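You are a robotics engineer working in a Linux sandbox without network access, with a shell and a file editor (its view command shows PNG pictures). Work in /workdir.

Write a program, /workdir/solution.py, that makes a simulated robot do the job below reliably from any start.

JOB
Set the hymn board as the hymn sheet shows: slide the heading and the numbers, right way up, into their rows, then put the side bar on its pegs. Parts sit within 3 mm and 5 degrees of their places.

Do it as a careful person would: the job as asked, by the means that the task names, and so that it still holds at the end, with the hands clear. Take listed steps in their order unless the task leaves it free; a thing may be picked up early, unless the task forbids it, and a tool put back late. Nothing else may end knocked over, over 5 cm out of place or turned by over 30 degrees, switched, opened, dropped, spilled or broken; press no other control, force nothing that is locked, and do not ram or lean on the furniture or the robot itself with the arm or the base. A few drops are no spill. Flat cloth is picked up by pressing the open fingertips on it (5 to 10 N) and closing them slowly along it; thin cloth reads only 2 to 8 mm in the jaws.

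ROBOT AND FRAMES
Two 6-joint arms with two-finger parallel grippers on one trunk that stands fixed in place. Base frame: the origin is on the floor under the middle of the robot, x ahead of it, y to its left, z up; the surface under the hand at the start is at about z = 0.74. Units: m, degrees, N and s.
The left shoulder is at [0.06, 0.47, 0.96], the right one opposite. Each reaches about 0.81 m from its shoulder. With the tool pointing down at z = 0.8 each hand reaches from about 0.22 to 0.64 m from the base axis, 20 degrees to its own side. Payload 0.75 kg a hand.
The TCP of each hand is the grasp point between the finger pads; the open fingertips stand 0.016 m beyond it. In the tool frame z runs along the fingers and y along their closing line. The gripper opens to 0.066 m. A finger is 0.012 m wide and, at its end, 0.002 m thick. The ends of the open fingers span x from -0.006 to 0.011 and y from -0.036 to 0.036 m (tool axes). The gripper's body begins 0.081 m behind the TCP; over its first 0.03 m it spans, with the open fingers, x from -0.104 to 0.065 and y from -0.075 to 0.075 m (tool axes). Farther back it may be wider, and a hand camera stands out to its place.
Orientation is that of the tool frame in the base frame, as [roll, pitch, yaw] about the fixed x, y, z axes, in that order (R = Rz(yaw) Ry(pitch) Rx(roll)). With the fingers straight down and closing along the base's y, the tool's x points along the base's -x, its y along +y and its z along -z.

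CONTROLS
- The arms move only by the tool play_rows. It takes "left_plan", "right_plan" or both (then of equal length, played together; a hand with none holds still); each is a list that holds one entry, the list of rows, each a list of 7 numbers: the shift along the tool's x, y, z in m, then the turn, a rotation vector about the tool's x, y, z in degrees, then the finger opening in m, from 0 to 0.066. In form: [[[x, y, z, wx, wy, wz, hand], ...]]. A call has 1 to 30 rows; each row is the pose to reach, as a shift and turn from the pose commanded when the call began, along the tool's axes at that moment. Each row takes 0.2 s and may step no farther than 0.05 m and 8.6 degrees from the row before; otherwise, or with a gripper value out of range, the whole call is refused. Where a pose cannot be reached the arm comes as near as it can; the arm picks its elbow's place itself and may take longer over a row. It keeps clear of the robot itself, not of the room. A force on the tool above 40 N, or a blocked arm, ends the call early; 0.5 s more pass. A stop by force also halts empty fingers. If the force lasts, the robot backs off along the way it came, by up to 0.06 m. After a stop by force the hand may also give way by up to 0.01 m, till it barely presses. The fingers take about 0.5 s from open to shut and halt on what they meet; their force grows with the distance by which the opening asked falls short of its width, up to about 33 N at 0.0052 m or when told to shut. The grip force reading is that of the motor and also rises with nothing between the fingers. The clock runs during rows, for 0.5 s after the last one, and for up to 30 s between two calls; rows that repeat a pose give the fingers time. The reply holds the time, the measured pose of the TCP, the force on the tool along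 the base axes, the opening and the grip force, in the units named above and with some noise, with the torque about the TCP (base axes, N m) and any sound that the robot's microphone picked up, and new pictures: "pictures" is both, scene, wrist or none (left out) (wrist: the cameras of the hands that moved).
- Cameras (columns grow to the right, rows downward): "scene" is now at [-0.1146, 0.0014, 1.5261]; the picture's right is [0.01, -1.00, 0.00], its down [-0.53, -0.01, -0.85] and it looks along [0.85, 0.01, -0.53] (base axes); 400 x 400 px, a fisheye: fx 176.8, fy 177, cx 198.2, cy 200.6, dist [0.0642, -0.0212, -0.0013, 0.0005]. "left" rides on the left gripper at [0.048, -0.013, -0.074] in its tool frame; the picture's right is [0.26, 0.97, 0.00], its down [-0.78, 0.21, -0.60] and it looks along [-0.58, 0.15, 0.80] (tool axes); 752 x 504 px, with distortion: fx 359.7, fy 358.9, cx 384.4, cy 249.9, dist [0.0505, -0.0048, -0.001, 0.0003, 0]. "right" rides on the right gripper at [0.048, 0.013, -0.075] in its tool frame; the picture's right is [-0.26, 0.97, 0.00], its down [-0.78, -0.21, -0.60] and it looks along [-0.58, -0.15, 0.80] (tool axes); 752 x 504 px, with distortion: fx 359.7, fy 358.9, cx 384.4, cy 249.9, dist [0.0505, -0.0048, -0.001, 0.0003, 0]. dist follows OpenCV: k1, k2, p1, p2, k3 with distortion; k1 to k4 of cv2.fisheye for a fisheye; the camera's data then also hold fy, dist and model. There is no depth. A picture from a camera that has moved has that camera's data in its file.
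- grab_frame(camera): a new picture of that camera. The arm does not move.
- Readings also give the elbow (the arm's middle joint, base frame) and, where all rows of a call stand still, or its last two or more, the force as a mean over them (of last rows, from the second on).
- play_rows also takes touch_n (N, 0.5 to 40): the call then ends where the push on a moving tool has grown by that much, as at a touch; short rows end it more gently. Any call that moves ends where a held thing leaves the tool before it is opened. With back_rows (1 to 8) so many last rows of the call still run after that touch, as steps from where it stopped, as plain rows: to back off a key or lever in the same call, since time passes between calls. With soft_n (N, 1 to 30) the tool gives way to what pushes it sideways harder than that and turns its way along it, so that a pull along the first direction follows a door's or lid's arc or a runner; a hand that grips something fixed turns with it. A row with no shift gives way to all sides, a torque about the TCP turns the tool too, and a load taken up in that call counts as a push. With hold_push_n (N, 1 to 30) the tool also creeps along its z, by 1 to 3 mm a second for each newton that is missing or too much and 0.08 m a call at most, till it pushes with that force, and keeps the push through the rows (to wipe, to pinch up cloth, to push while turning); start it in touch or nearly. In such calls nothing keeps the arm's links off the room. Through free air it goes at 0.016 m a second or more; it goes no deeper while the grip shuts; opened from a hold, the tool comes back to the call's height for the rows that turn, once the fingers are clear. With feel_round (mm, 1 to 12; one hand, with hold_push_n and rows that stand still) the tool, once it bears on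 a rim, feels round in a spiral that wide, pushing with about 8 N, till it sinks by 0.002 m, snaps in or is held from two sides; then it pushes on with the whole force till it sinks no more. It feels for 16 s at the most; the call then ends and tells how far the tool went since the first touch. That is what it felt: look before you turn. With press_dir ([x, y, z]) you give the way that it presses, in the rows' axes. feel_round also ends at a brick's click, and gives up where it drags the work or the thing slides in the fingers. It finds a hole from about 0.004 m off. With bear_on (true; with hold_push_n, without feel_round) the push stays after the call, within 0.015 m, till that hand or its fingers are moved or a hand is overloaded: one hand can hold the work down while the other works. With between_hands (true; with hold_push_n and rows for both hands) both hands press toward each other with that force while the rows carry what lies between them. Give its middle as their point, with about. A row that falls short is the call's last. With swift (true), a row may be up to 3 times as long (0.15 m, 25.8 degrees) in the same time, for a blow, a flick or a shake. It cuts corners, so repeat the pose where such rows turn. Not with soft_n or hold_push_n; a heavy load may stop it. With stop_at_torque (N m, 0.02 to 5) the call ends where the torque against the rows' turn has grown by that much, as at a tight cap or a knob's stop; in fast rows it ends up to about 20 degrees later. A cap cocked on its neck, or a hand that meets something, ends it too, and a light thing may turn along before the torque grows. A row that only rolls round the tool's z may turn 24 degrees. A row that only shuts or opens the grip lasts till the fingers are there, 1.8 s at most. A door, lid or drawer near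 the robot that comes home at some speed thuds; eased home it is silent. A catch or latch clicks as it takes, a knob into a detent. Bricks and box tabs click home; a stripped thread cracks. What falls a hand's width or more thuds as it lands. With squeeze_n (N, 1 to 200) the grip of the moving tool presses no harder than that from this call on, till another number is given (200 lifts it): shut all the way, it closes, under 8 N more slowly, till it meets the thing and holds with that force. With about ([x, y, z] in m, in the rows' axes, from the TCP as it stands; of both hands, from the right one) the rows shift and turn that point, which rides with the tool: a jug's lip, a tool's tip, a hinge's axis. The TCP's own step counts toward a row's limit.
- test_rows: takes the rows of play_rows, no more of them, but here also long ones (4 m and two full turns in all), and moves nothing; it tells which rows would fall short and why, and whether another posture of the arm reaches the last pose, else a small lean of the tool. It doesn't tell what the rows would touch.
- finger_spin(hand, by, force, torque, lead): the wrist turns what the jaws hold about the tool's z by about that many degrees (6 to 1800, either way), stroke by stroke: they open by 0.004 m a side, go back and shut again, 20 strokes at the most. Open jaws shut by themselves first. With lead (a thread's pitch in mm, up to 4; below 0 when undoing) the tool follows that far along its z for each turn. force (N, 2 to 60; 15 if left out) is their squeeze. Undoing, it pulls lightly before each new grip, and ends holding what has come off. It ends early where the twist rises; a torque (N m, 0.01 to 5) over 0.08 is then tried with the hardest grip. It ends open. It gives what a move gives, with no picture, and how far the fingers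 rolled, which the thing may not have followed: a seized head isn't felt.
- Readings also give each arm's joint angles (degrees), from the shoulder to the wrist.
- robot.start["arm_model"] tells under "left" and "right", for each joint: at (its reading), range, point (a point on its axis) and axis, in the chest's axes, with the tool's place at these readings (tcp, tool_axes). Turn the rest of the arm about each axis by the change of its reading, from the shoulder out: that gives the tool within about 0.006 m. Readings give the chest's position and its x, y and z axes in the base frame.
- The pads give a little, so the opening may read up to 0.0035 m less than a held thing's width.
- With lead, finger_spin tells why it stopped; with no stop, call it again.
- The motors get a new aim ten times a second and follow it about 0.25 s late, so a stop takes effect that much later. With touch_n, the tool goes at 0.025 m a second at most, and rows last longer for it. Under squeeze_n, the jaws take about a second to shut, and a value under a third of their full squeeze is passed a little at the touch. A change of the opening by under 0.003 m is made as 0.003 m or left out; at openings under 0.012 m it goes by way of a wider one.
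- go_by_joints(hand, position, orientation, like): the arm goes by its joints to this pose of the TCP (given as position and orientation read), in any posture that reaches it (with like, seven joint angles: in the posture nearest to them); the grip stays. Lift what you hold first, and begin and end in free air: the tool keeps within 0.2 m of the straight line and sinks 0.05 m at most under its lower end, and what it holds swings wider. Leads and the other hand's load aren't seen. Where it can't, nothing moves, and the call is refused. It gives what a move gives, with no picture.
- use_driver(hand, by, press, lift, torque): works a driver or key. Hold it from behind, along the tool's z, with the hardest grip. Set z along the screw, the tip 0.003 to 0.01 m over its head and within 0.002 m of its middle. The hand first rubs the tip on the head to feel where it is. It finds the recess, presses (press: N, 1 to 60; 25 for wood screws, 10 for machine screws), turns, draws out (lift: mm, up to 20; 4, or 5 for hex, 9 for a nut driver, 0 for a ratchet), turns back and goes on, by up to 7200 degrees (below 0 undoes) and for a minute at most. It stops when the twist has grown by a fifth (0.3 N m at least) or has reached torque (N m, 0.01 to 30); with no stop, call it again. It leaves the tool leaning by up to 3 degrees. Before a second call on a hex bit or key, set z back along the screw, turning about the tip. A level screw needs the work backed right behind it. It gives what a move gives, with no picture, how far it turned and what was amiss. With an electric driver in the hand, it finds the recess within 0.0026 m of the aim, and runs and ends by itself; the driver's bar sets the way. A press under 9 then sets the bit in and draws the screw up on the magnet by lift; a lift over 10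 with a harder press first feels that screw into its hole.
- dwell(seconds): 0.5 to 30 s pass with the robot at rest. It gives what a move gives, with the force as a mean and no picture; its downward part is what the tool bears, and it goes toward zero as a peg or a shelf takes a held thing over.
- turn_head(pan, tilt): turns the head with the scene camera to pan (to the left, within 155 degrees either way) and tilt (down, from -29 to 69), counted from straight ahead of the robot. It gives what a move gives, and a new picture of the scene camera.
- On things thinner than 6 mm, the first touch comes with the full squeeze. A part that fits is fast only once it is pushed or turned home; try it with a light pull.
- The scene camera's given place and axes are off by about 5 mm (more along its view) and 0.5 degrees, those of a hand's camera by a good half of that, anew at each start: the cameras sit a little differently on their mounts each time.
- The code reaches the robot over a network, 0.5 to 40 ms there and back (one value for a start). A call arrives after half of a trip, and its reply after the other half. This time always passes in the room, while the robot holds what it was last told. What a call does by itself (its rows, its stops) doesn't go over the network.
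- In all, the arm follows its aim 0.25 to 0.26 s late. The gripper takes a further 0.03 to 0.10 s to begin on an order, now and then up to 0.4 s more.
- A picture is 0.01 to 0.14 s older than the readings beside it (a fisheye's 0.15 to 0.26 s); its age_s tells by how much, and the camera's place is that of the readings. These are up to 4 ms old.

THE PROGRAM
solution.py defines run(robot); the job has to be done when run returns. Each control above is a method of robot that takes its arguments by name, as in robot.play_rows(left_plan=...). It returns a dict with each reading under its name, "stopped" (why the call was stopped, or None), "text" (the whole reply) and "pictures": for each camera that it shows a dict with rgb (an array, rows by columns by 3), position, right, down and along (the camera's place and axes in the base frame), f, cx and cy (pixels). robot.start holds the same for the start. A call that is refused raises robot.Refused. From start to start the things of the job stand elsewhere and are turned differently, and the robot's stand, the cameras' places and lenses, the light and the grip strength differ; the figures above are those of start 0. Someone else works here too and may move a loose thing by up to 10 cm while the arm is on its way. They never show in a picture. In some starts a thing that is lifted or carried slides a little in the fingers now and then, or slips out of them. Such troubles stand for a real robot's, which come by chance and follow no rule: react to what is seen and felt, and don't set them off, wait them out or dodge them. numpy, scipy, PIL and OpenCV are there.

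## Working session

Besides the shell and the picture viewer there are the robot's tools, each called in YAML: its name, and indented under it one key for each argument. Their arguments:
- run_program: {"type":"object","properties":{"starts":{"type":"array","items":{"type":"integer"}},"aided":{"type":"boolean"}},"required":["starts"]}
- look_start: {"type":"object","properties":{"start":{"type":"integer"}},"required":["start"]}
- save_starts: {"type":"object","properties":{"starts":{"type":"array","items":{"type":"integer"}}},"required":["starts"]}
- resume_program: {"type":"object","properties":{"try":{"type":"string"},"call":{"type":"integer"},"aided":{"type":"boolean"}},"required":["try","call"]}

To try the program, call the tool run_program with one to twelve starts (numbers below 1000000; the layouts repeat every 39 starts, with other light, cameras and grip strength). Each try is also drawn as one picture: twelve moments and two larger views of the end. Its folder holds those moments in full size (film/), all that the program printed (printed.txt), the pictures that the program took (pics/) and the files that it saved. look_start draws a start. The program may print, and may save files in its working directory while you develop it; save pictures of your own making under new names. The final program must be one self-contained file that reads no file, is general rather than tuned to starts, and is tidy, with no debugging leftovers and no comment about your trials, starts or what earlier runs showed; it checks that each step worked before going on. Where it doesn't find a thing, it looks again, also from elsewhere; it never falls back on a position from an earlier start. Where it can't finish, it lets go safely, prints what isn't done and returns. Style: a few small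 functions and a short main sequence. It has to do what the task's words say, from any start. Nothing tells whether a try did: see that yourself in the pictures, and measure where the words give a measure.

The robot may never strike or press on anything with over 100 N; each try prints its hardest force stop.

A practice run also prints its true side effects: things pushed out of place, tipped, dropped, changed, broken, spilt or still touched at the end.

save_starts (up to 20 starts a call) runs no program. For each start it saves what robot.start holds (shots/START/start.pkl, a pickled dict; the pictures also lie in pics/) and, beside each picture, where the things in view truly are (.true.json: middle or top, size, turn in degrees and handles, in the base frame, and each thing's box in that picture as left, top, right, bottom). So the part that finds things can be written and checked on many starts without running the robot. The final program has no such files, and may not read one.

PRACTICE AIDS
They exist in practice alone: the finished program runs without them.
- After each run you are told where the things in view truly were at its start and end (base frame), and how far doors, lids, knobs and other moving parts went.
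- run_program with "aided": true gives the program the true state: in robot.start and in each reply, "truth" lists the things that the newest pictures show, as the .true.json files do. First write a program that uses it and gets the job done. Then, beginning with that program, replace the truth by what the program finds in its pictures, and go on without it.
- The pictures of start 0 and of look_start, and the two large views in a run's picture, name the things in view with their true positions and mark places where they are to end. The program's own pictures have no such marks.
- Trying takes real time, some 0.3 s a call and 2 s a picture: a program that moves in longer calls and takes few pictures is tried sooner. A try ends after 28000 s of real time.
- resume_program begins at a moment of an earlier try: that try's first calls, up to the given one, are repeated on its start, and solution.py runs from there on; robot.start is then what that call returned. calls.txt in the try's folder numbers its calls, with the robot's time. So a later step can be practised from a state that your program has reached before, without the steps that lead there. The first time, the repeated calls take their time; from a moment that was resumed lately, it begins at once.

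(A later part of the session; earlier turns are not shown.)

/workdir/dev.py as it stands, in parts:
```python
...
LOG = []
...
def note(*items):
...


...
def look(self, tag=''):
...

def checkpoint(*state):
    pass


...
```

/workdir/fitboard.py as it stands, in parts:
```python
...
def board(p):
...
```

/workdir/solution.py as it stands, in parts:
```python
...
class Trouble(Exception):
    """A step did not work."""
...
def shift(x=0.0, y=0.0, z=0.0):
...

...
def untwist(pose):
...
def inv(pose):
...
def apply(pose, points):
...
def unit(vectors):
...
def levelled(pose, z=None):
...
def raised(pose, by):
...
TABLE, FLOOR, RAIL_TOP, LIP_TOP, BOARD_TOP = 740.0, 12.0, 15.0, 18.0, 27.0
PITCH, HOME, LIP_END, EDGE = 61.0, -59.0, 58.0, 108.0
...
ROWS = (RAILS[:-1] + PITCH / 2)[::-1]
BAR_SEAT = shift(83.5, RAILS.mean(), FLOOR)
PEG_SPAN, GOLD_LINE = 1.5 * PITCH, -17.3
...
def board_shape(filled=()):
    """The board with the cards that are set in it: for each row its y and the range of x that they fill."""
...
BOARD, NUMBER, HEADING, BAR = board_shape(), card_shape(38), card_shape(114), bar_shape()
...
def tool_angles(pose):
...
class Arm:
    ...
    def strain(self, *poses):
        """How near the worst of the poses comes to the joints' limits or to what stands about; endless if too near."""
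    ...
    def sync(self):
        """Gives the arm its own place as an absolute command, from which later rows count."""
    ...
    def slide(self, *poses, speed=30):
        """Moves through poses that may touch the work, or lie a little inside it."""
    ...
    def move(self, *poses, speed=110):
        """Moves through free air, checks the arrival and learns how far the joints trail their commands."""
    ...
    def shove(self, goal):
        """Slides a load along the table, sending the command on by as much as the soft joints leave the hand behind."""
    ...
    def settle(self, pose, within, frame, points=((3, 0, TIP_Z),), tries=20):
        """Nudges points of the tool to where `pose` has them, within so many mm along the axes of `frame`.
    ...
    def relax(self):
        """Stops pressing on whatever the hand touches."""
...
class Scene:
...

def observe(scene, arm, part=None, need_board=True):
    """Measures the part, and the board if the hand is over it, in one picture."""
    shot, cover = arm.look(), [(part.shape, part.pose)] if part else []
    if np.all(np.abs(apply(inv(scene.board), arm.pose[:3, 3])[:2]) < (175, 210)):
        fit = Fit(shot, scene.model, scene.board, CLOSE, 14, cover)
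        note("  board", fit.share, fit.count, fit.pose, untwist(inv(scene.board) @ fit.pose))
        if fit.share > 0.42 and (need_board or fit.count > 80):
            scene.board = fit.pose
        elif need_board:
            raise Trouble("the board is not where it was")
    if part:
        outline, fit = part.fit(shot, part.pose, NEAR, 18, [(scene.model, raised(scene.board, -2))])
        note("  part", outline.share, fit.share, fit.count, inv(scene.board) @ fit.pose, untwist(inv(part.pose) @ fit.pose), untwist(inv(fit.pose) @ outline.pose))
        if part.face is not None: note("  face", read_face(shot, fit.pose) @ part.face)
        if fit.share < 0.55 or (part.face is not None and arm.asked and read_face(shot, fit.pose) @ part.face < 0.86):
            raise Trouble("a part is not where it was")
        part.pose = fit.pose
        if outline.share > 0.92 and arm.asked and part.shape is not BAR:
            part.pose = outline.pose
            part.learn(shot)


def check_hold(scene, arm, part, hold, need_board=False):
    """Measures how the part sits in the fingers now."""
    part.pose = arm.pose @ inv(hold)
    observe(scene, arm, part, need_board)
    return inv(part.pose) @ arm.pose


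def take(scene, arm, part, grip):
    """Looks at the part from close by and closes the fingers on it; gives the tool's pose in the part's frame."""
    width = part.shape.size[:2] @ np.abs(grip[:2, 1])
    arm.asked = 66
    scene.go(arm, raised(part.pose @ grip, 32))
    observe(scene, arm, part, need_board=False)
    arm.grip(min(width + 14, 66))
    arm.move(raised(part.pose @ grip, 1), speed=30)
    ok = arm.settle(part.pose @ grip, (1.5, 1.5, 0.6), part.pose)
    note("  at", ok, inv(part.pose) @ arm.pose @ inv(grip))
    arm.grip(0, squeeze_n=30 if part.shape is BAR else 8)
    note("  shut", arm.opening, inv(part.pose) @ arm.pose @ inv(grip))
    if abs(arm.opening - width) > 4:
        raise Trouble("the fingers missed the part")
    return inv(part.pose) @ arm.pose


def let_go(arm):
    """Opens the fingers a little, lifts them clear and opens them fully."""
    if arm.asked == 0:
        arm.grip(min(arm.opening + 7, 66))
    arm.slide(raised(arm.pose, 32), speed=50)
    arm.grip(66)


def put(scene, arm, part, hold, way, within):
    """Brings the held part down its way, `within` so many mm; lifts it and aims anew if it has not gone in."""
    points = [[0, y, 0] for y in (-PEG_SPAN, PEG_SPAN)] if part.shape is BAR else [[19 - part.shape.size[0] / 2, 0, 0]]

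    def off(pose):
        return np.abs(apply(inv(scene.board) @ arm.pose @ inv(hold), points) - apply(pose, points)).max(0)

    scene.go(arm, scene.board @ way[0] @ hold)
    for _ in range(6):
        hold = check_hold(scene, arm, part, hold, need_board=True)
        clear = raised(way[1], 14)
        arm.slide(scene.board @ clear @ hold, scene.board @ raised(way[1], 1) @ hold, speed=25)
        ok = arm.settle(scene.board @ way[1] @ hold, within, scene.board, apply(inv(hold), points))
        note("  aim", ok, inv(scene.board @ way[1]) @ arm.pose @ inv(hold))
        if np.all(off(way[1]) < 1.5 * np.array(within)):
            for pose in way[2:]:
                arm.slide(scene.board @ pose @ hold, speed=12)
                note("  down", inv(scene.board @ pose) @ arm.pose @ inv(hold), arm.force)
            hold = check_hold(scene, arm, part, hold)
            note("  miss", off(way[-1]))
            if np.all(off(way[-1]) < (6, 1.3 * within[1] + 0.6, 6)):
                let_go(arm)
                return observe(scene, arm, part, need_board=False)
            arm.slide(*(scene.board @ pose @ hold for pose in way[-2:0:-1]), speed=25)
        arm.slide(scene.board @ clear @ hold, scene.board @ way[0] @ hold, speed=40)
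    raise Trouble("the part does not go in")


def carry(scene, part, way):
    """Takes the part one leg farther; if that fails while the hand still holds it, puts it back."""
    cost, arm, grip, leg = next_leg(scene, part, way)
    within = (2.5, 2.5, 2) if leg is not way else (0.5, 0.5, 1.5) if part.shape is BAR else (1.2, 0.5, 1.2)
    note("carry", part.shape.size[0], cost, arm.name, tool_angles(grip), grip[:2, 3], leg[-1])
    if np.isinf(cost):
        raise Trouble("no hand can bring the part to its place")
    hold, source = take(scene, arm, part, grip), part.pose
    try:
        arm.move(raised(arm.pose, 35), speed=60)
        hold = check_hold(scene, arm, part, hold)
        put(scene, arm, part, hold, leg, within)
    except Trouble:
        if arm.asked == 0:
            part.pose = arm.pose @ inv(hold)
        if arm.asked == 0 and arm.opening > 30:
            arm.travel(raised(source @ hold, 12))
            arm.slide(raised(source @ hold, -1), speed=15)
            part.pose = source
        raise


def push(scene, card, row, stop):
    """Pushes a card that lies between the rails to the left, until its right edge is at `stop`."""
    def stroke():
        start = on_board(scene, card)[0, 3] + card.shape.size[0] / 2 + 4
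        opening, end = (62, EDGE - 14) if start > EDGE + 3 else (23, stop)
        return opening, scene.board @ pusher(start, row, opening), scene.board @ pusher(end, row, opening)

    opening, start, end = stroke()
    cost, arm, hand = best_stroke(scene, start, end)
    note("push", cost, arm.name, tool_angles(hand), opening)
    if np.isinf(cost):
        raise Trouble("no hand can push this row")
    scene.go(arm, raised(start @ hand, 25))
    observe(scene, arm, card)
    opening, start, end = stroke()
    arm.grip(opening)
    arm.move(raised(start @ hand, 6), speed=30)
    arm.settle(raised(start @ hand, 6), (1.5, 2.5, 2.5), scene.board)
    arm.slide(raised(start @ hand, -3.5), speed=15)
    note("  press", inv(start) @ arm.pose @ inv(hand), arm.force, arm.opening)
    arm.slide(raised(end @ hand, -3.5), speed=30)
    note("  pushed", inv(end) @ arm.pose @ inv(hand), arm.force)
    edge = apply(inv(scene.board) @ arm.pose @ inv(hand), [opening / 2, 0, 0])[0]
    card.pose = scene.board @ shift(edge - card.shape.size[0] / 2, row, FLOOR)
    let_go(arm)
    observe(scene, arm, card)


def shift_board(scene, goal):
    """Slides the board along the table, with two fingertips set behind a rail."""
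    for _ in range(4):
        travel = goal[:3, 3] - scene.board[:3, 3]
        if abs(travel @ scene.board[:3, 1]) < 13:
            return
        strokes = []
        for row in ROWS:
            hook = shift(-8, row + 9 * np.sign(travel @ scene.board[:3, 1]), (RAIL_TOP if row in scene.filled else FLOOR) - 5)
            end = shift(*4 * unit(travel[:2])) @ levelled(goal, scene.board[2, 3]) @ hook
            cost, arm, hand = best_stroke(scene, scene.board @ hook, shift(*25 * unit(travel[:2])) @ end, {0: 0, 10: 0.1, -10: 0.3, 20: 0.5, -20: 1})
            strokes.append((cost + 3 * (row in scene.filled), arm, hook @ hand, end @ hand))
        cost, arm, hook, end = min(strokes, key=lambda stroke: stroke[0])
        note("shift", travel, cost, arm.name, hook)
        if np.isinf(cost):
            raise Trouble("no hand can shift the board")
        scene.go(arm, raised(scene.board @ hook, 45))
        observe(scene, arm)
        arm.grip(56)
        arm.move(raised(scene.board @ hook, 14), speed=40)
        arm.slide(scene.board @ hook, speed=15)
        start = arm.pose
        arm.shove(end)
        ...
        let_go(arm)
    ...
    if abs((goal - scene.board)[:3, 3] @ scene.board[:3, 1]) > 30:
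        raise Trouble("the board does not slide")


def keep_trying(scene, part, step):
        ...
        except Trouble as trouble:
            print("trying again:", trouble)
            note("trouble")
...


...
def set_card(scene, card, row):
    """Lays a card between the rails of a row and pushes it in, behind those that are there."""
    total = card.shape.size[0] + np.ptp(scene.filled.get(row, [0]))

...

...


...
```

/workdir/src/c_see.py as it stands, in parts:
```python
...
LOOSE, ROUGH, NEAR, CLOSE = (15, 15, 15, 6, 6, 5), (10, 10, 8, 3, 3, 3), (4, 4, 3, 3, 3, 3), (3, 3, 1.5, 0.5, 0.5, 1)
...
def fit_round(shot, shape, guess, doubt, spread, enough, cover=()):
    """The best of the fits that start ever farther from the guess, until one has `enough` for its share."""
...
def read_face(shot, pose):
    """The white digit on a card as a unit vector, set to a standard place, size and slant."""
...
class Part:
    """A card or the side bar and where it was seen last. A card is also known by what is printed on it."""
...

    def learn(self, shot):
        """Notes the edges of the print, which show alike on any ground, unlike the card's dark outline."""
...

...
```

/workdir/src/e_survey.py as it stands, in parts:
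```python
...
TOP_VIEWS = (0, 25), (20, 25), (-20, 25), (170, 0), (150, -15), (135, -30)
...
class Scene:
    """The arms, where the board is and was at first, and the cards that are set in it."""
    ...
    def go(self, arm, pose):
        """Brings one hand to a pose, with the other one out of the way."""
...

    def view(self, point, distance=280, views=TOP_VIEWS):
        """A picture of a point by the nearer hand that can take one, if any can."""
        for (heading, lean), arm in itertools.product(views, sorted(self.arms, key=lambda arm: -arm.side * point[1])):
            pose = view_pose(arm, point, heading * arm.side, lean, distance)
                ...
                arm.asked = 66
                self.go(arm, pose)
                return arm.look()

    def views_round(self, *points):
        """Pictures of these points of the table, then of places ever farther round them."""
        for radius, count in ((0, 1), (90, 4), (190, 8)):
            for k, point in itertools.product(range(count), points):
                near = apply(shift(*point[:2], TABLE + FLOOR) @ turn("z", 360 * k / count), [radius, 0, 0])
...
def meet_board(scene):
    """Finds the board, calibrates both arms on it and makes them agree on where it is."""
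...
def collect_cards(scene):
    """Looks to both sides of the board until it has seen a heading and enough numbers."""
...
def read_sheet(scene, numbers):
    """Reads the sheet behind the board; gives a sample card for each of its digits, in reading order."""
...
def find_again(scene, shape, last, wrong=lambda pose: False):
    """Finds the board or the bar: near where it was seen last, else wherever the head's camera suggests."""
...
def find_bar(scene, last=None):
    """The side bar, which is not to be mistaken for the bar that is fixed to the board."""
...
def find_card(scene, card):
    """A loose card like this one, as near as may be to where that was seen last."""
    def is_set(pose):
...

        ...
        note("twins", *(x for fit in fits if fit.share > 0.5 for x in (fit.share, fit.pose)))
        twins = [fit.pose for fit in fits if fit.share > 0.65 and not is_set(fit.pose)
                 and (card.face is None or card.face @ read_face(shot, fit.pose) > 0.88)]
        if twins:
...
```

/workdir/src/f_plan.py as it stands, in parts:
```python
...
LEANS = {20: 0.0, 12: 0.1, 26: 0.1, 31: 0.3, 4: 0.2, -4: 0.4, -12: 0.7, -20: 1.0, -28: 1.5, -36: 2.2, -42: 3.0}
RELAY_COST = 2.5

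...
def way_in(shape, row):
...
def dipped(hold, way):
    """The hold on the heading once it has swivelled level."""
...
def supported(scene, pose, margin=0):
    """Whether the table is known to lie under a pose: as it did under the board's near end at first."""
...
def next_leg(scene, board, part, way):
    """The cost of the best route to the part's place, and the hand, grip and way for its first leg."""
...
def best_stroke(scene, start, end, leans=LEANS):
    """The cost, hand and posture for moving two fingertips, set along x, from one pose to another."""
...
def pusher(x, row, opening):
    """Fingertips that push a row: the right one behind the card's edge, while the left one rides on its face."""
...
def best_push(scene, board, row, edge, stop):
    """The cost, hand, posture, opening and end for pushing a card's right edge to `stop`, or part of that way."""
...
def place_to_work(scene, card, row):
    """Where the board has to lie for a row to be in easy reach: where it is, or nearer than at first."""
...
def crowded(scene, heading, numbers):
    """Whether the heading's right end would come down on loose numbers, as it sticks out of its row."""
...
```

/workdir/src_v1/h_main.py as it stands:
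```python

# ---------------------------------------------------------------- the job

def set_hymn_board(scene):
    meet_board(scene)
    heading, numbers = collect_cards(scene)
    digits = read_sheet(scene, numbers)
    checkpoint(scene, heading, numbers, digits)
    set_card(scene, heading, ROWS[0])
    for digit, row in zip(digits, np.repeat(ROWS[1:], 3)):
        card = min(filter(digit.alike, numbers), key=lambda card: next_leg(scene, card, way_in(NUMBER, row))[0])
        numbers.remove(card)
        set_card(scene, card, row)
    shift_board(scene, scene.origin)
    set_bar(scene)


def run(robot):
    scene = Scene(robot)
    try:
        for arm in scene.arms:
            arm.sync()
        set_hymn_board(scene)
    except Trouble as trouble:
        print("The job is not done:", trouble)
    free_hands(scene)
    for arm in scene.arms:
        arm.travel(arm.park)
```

```bash
cd /workdir && cat > src/g_steps.py <<'EOF'


# ---------------------------------------------------------------- steps

def on_board(scene, part):
    return inv(scene.board) @ part.pose


def observe(scene, arm, part=None, need_board=True):
    """Measures the part, and the board if the hand is over it, in one picture."""
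    shot, loose = arm.look(), part and arm.asked > 0
    remember(scene, part)
    if np.all(np.abs(apply(inv(scene.board), arm.pose[:3, 3])[:2]) < (190, 210)):
        fit = fit_round(shot, scene.model, scene.board, CLOSE, 5, 0.7, [(part.shape, part.pose)] if part else [])
        note("  board", fit.share, fit.count, fit.pose, untwist(inv(scene.board) @ fit.pose))
        if fit.share > 0.42 and (need_board or fit.count > 80):
            if loose:
                part.pose = fit.pose @ on_board(scene, part)
            scene.board = fit.pose
        elif need_board:
            raise Trouble("the board is not where it was")
    if part:
        fit, outline = part.fit(shot, part.pose, NEAR, 10, [(scene.model, raised(scene.board, -2))])
        note("  part", outline.share, fit.share, fit.count, inv(scene.board) @ fit.pose, untwist(inv(part.pose) @ fit.pose), untwist(inv(fit.pose) @ outline.pose))
        if part.face is not None: note("  face", read_face(shot, fit.pose) @ part.face)
        if fit.share < 0.55 or (loose and not part.shows_at(shot, fit.pose)):
            raise Trouble("a part is not where it was")
        part.pose = fit.pose
        if loose and part.shape is not BAR and outline.share > part.learnt and abs(on_board(scene, part)[0, 3]) > EDGE + 25:
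            part.pose, part.learnt = outline.pose, outline.share
            part.learn(shot)


def check_hold(scene, arm, part, hold, need_board=False):
    """Measures how the part sits in the fingers now."""
    part.pose = arm.pose @ inv(hold)
    observe(scene, arm, part, need_board)
    return inv(part.pose) @ arm.pose


def take(scene, arm, part, grip):
    """Looks at the part from close by and closes the fingers on it; gives the tool's pose in the part's frame."""
    width = part.shape.size[:2] @ np.abs(grip.hold[:2, 1])
    arm.asked = 66
    scene.go(arm, raised(part.pose @ grip.pick, 32))
    observe(scene, arm, part, need_board=False)
    arm.grip(min(width + 14, 66))
    arm.move(raised(part.pose @ grip.pick, 1), speed=30)
    ok = arm.settle(raised(part.pose @ grip.pick, -0.3), (1.8, 1.8, 0.7), part.pose, tries=12)
    if not ok:
        arm.relax()
    note("  at", ok, inv(part.pose) @ arm.pose @ inv(grip.pick))
    arm.grip(0, squeeze_n={NUMBER: 8, HEADING: 20, BAR: 30}[part.shape])
    note("  shut", arm.opening, inv(part.pose) @ arm.pose @ inv(grip.pick))
    if abs(arm.opening - width) > 4:
        raise Trouble("the fingers missed the part")
    return grip.hold @ inv(part.pose @ grip.pick) @ arm.pose


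def let_go(arm):
    """Opens the fingers a little, lifts them clear and opens them fully."""
    if arm.asked == 0:
        arm.grip(min(arm.opening + 7, 66))
    arm.slide(raised(arm.pose, 32), speed=50)
    arm.grip(66)


def put(scene, arm, part, hold, way):
    """Brings the held part down its way; lifts it and aims anew if it has not gone in."""
    points = [[0, y, 0] for y in (-PEG_SPAN, PEG_SPAN)] if part.shape is BAR else [[19 - part.shape.size[0] / 2, 0, 0]]
    look, aim, *strokes = way.poses

    def hand(pose):
        return scene.board @ pose @ dipped(hold, way)

    def off(pose, now):
        return np.abs(apply(inv(scene.board) @ now, points) - apply(pose, points)).max(0)

    scene.go(arm, hand(look))
    for _ in range(6):
        hold = check_hold(scene, arm, part, hold, need_board=True)
        if np.isinf(arm.strain(*map(hand, way.poses[1:]))):
            raise Trouble("the part has turned between the fingers")
        arm.slide(hand(raised(aim, 14)), hand(raised(aim, 1)), speed=25)
        ok = arm.settle(hand(aim), way.within, scene.board, apply(inv(dipped(hold, way)), points))
        note("  aim", ok, inv(scene.board @ aim) @ arm.pose @ inv(dipped(hold, way)))
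        if np.all(off(aim, arm.pose @ inv(dipped(hold, way))) < 1.5 * np.array(way.within)):
            for pose in strokes:
                arm.slide(hand(pose), speed=12)
                note("  down", inv(scene.board @ pose) @ arm.pose @ inv(dipped(hold, way)), arm.force)
            hold = check_hold(scene, arm, part, dipped(hold, way))
            note("  miss", off(strokes[-1], part.pose))
            if np.all(off(strokes[-1], part.pose) < (8, 1.3 * way.within[1] + 0.6, 6)):
                let_go(arm)
                return observe(scene, arm, part, need_board=False)
            arm.slide(*(scene.board @ pose @ hold for pose in way.poses[-2:0:-1]), speed=25)
        arm.slide(scene.board @ raised(aim, 14) @ hold, hand(look), speed=40)
    raise Trouble("the part does not go in")


def carry(scene, part, way):
    """Takes the part one leg farther; if that fails while the hand still holds it, puts it back."""
    cost, arm, grip, leg = next_leg(scene, scene.board, part, way)
    note("carry", part.shape.size[0], cost, arm.name, tool_angles(grip.pick), grip.hold[:2, 3], leg.poses[-1])
    if np.isinf(cost):
        raise Trouble("no hand can bring the part to its place")
    hold, source = take(scene, arm, part, grip), arm.pose
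    try:
        arm.move(raised(source, 35), speed=60)
        put(scene, arm, part, check_hold(scene, arm, part, hold), leg)
    except Trouble:
        if arm.asked == 0:
            arm.grip(0)
            part.pose = arm.pose @ inv(hold)
        if arm.asked == 0 and arm.opening > 30:
            arm.travel(raised(source, 25))
            arm.slide(source, speed=15)
            part.pose = source @ inv(hold)
        raise


def push(scene, card, row, stop):
    """Pushes a card that lies between the rails to the left, at most until its right edge is at `stop`."""
    cost, arm, hand, opening, end = best_push(scene, scene.board, row, right_edge(scene, card), stop)
    note("push", cost, arm.name, tool_angles(hand), opening, end)
    if np.isinf(cost):
        raise Trouble("no hand can push this row")

    def fingers(x, z):
        return raised(scene.board @ pusher(x, row, opening) @ hand, z)

    scene.go(arm, fingers(right_edge(scene, card) + 4, 25))
    observe(scene, arm, card)
    start = right_edge(scene, card) + 4
    arm.grip(opening)
    arm.move(fingers(start, 6), speed=30)
    arm.settle(fingers(start, 6), (1.5, 2.5, 2.5), scene.board)
    arm.slide(fingers(start, -3.5), speed=15)
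    note("  press", inv(fingers(start, 0) @ inv(hand)) @ arm.pose @ inv(hand), arm.force, arm.opening)
    arm.slide(fingers(end, -3.5), speed=30)
    note("  pushed", inv(fingers(end, 0) @ inv(hand)) @ arm.pose @ inv(hand), arm.force)
    edge = apply(inv(scene.board) @ arm.pose @ inv(hand), [opening / 2, 0, 0])[0]
    card.pose = scene.board @ shift(edge - card.shape.size[0] / 2, row, FLOOR)
    let_go(arm)
    observe(scene, arm, card)


def right_edge(scene, card):
    return on_board(scene, card)[0, 3] + card.shape.size[0] / 2


def shift_board(scene, goal):
    """Slides the board along the table, with two fingertips set behind a rail."""
    for _ in range(4):
        travel = goal[:3, 3] - scene.board[:3, 3]
        if abs(travel @ scene.board[:3, 1]) < 12:
            return
        strokes = []
        for row in ROWS:
            hook = shift(-8, row + 9 * np.sign(travel @ scene.board[:3, 1]), (RAIL_TOP if row in scene.filled else FLOOR) - 5)
            start, end = scene.board @ hook, shift(*4 * unit(travel[:2])) @ levelled(goal, scene.board[2, 3]) @ hook
            if supported(scene, start) and supported(scene, end):
                cost, arm, hand = best_stroke(scene, start, shift(*25 * unit(travel[:2])) @ end, UPRIGHT)
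                strokes.append((cost + 2 * (row in scene.filled), arm, hook @ hand, end @ hand))
        cost, arm, hook, end = min(strokes, key=lambda stroke: stroke[0], default=[np.inf] * 4)
        if np.isinf(cost):
            raise Trouble("no hand can shift the board")
        note("shift", travel, cost, arm.name, hook)
        scene.go(arm, raised(scene.board @ hook, 45))
        observe(scene, arm)
        arm.grip(56)
        arm.move(raised(scene.board @ hook, 14), speed=40)
        arm.slide(scene.board @ hook, speed=15)
        start = arm.pose
        arm.shove(end)
        scene.board = shift(*arm.pose[:2, 3] - start[:2, 3]) @ scene.board
        let_go(arm)
        scene.board = find_again(scene, scene.model, levelled(scene.board, TABLE))
    if abs((goal - scene.board)[:3, 3] @ scene.board[:3, 1]) > 30:
        raise Trouble("the board does not slide")


def free_hands(scene):
    for arm in scene.arms:
        if arm.asked < 66 or arm.pose[2, 3] < TABLE + 60:
            let_go(arm)


def find_anew(scene, part):
    """Frees the hands and finds the board and the part again; looks closely at a part that lies on the board."""
    free_hands(scene)
    scene.board = find_again(scene, scene.model, levelled(scene.board, TABLE))
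    part.pose = find_bar(scene, levelled(part.pose, TABLE)) if part.shape is BAR else find_card(scene, part)
    if np.all(np.abs(on_board(scene, part)[:2, 3]) < (EDGE + 10, 180)):
        arm = scene.hover(part.pose[:3, 3], 160)
        if arm:
            observe(scene, arm, part, need_board=False)


def keep_trying(scene, part, step):
    """Repeats a step until it reports success."""
    lost = False
    for _ in range(18):
        try:
            if lost:
                find_anew(scene, part)
            lost = False
            if step():
                return
        except Trouble as trouble:
            print("trying again:", trouble)
            note("trouble")
            lost = True
    raise Trouble(f"{'the side bar' if part.shape is BAR else 'a card'} could not be set")


def set_card(scene, card, row):
    """Lays a card between the rails of a row and pushes it in, behind those that are there."""
    total = card.shape.size[0] + np.ptp(scene.filled.get(row, [0]))

    def step():
        x, y, z, *_, yaw = untwist(shift(0, -row, -FLOOR) @ on_board(scene, card))
        edge = right_edge(scene, card)
        if abs(y) > 1.6 or abs(yaw) > 4 or not -4.5 < z < 2.2 or not HOME < x < EDGE + 6:
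            move_to_work(scene, card, row)
            carry(scene, card, way_in(card.shape, row))
        elif edge > max(52, HOME + total + 2.4):
            push(scene, card, row, max(45, HOME + total - 8))
        else:
            scene.filled[row] = (edge - total, edge)
            scene.model = board_shape(scene.filled.items())
            note("SET", row, edge)
            return True

    keep_trying(scene, card, step)


def move_to_work(scene, card, row):
    """Brings the board into reach, unless the card lies on it."""
    if np.any(np.abs(on_board(scene, card)[:2, 3]) > (EDGE + 10, 180)):
        shift_board(scene, place_to_work(scene, card, row))


def set_bar(scene):
    """Brings the board back to its first place and puts the side bar on its pegs."""
    bar = Part(BAR, find_bar(scene))

    def step():
        holes = [[0, y, 0] for y in (-PEG_SPAN, PEG_SPAN)]
        if np.abs(apply(on_board(scene, bar), holes) - apply(BAR_SEAT, holes)).max() < 3:
            note("SET bar", on_board(scene, bar))
            return True
        if np.any(np.abs(on_board(scene, bar)[:2, 3]) > (EDGE + 10, 180)):
            shift_board(scene, scene.origin)
        carry(scene, bar, way_in(BAR, None))

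    keep_trying(scene, bar, step)
EOF
python3 - <<'EOF'
def sub(path, old, new):
    s=open(path).read(); assert s.count(old)==1,(path,old[:60],s.count(old)); open(path,'w').write(s.replace(old,new))
G='/workdir/src/g_steps.py'
sub(G,'''def move_to_work(scene, card, row):
    """Brings the board into reach, unless the card lies on it."""
    if np.any(np.abs(on_board(scene, card)[:2, 3]) > (EDGE + 10, 180)):
        shift_board(scene, place_to_work(scene, card, row))


''','')
sub(G,"            move_to_work(scene, card, row)\n","            if not over_board(scene, card):\n                shift_board(scene, place_to_work(scene, card, row))\n")
sub(G,"        if np.any(np.abs(on_board(scene, bar)[:2, 3]) > (EDGE + 10, 180)):\n","        if not over_board(scene, bar):\n")
sub(G,"    if np.all(np.abs(on_board(scene, part)[:2, 3]) < (EDGE + 10, 180)):\n        arm = scene.hover(part.pose[:3, 3], 160)\n        if arm:\n            observe(scene, arm, part, need_board=False)\n","    arm = over_board(scene, part) and scene.hover(part.pose[:3, 3], 160)\n    if arm:\n        observe(scene, arm, part, need_board=False)\n")
sub(G,"and abs(on_board(scene, part)[0, 3]) > EDGE + 25:","and not over_board(scene, part):")
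sub(G,'''def observe(''','''def over_board(scene, part):
    return np.all(np.abs(on_board(scene, part)[:2, 3]) < (EDGE + 15, 180))


def right_edge(scene, card):
    return on_board(scene, card)[0, 3] + card.shape.size[0] / 2


def observe(''')
s=open(G).read(); k=s.rindex('def right_edge'); s=s[:k]+s[s.index('def shift_board'):]; open(G,'w').write(s)
sub('/workdir/src/f_plan.py','RELAY_COST = 2.5','UPRIGHT = {0: 0.0, 10: 0.1, -10: 0.3, 20: 0.5, -20: 1.0}\nRELAY_COST = 2.5')
sub('/workdir/src/c_see.py','''    def learn(self, shot):''','''    def shows_at(self, shot, pose):
        return self.face is None or self.face @ read_face(shot, pose) > 0.86

    def learn(self, shot):''')
E='/workdir/src/e_survey.py'
sub(E,'''fit.share > 0.65 and not is_set(fit.pose)
                 and (card.face is None or card.face @ read_face(shot, fit.pose) > 0.88)]''','''fit.share > 0.65 and not is_set(fit.pose) and card.shows_at(shot, fit.pose)]''')
sub(E,'''    def view(self, point, distance=280, views=TOP_VIEWS):
        """A picture of a point by the nearer hand that can take one, if any can."""
''','''    def hover(self, point, distance, views=TOP_VIEWS):
        """Brings a hand's camera to look at a point, and gives that arm, if any can do so."""
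''')
sub(E,'''                self.go(arm, pose)
                return arm.look()
''','''                self.go(arm, pose)
                return arm

    def view(self, point, distance=280, views=TOP_VIEWS):
        arm = self.hover(point, distance, views)
        return arm and arm.look()
''')
open('/workdir/src/h_main.py','w').write('''

# ---------------------------------------------------------------- the job

def set_hymn_board(scene):
    meet_board(scene)
    heading, numbers = collect_cards(scene)
    digits = read_sheet(scene, numbers)
    for arm in scene.arms:
        arm.fence = arm.side * heading.pose[1, 3] + 112 if arm.side * (heading.pose - scene.board)[1, 3] > 0 else np.inf
    heading_waits = crowded(scene, heading, numbers)
    if not heading_waits:
        set_card(scene, heading, ROWS[0])
    for digit, row in zip(digits, np.repeat(ROWS[1:], 3)):
        card = min(filter(digit.alike, numbers), key=lambda card: next_leg(scene, scene.board, card, way_in(NUMBER, row))[0])
        numbers.remove(card)
        set_card(scene, card, row)
    if heading_waits:
        set_card(scene, heading, ROWS[0])
    set_bar(scene)


def run(robot):
    scene = Scene(robot)
    try:
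        for arm in scene.arms:
            arm.sync()
        set_hymn_board(scene)
    except Trouble as trouble:
        print("The job is not done:", trouble)
    free_hands(scene)
    for arm in scene.arms:
        arm.travel(arm.park)
''')
s=open('/workdir/dev.py').read()
s=s.replace('''def checkpoint(*state):
    pass
''','''def remember(scene, part):
    LOG[-1].update(board=scene.board, filled=dict(scene.filled), part=part and dict(width=part.shape.size[0], pose=part.pose, face=part.face, marks=part.printing.marks.astype(np.float32)))
''')
open('/workdir/dev.py','w').write(s)
EOF
./build.sh dev.py; python3 -m pyflakes solution.py 2>/dev/null | head; grep -n "strain" solution.py | head -20
```

```text
539:    def strain(self, *poses):
720:            if np.isfinite(arm.strain(pose)):
773:        if len(sightings) == 6 or np.isinf(arm.strain(pose)):
935:        return grip.cost + arm.strain(*(board @ pose @ dipped(grip.hold, way) for pose in way.poses[1:]))
943:    here = np.array([[grip.cost + arm.strain(part.pose @ grip.pick) for grip in grips] for arm in scene.arms])
947:        stop = np.array([[grip.cost + arm.strain(board @ place @ grip.hold) for grip in grips] for arm in scene.arms])
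958:    return min(((cost + arm.strain(start @ hand, end @ hand), arm, hand) for arm in scene.arms for cost, hand in hands),
1087:        if np.isinf(arm.strain(*map(hand, way.poses[1:]))):
```

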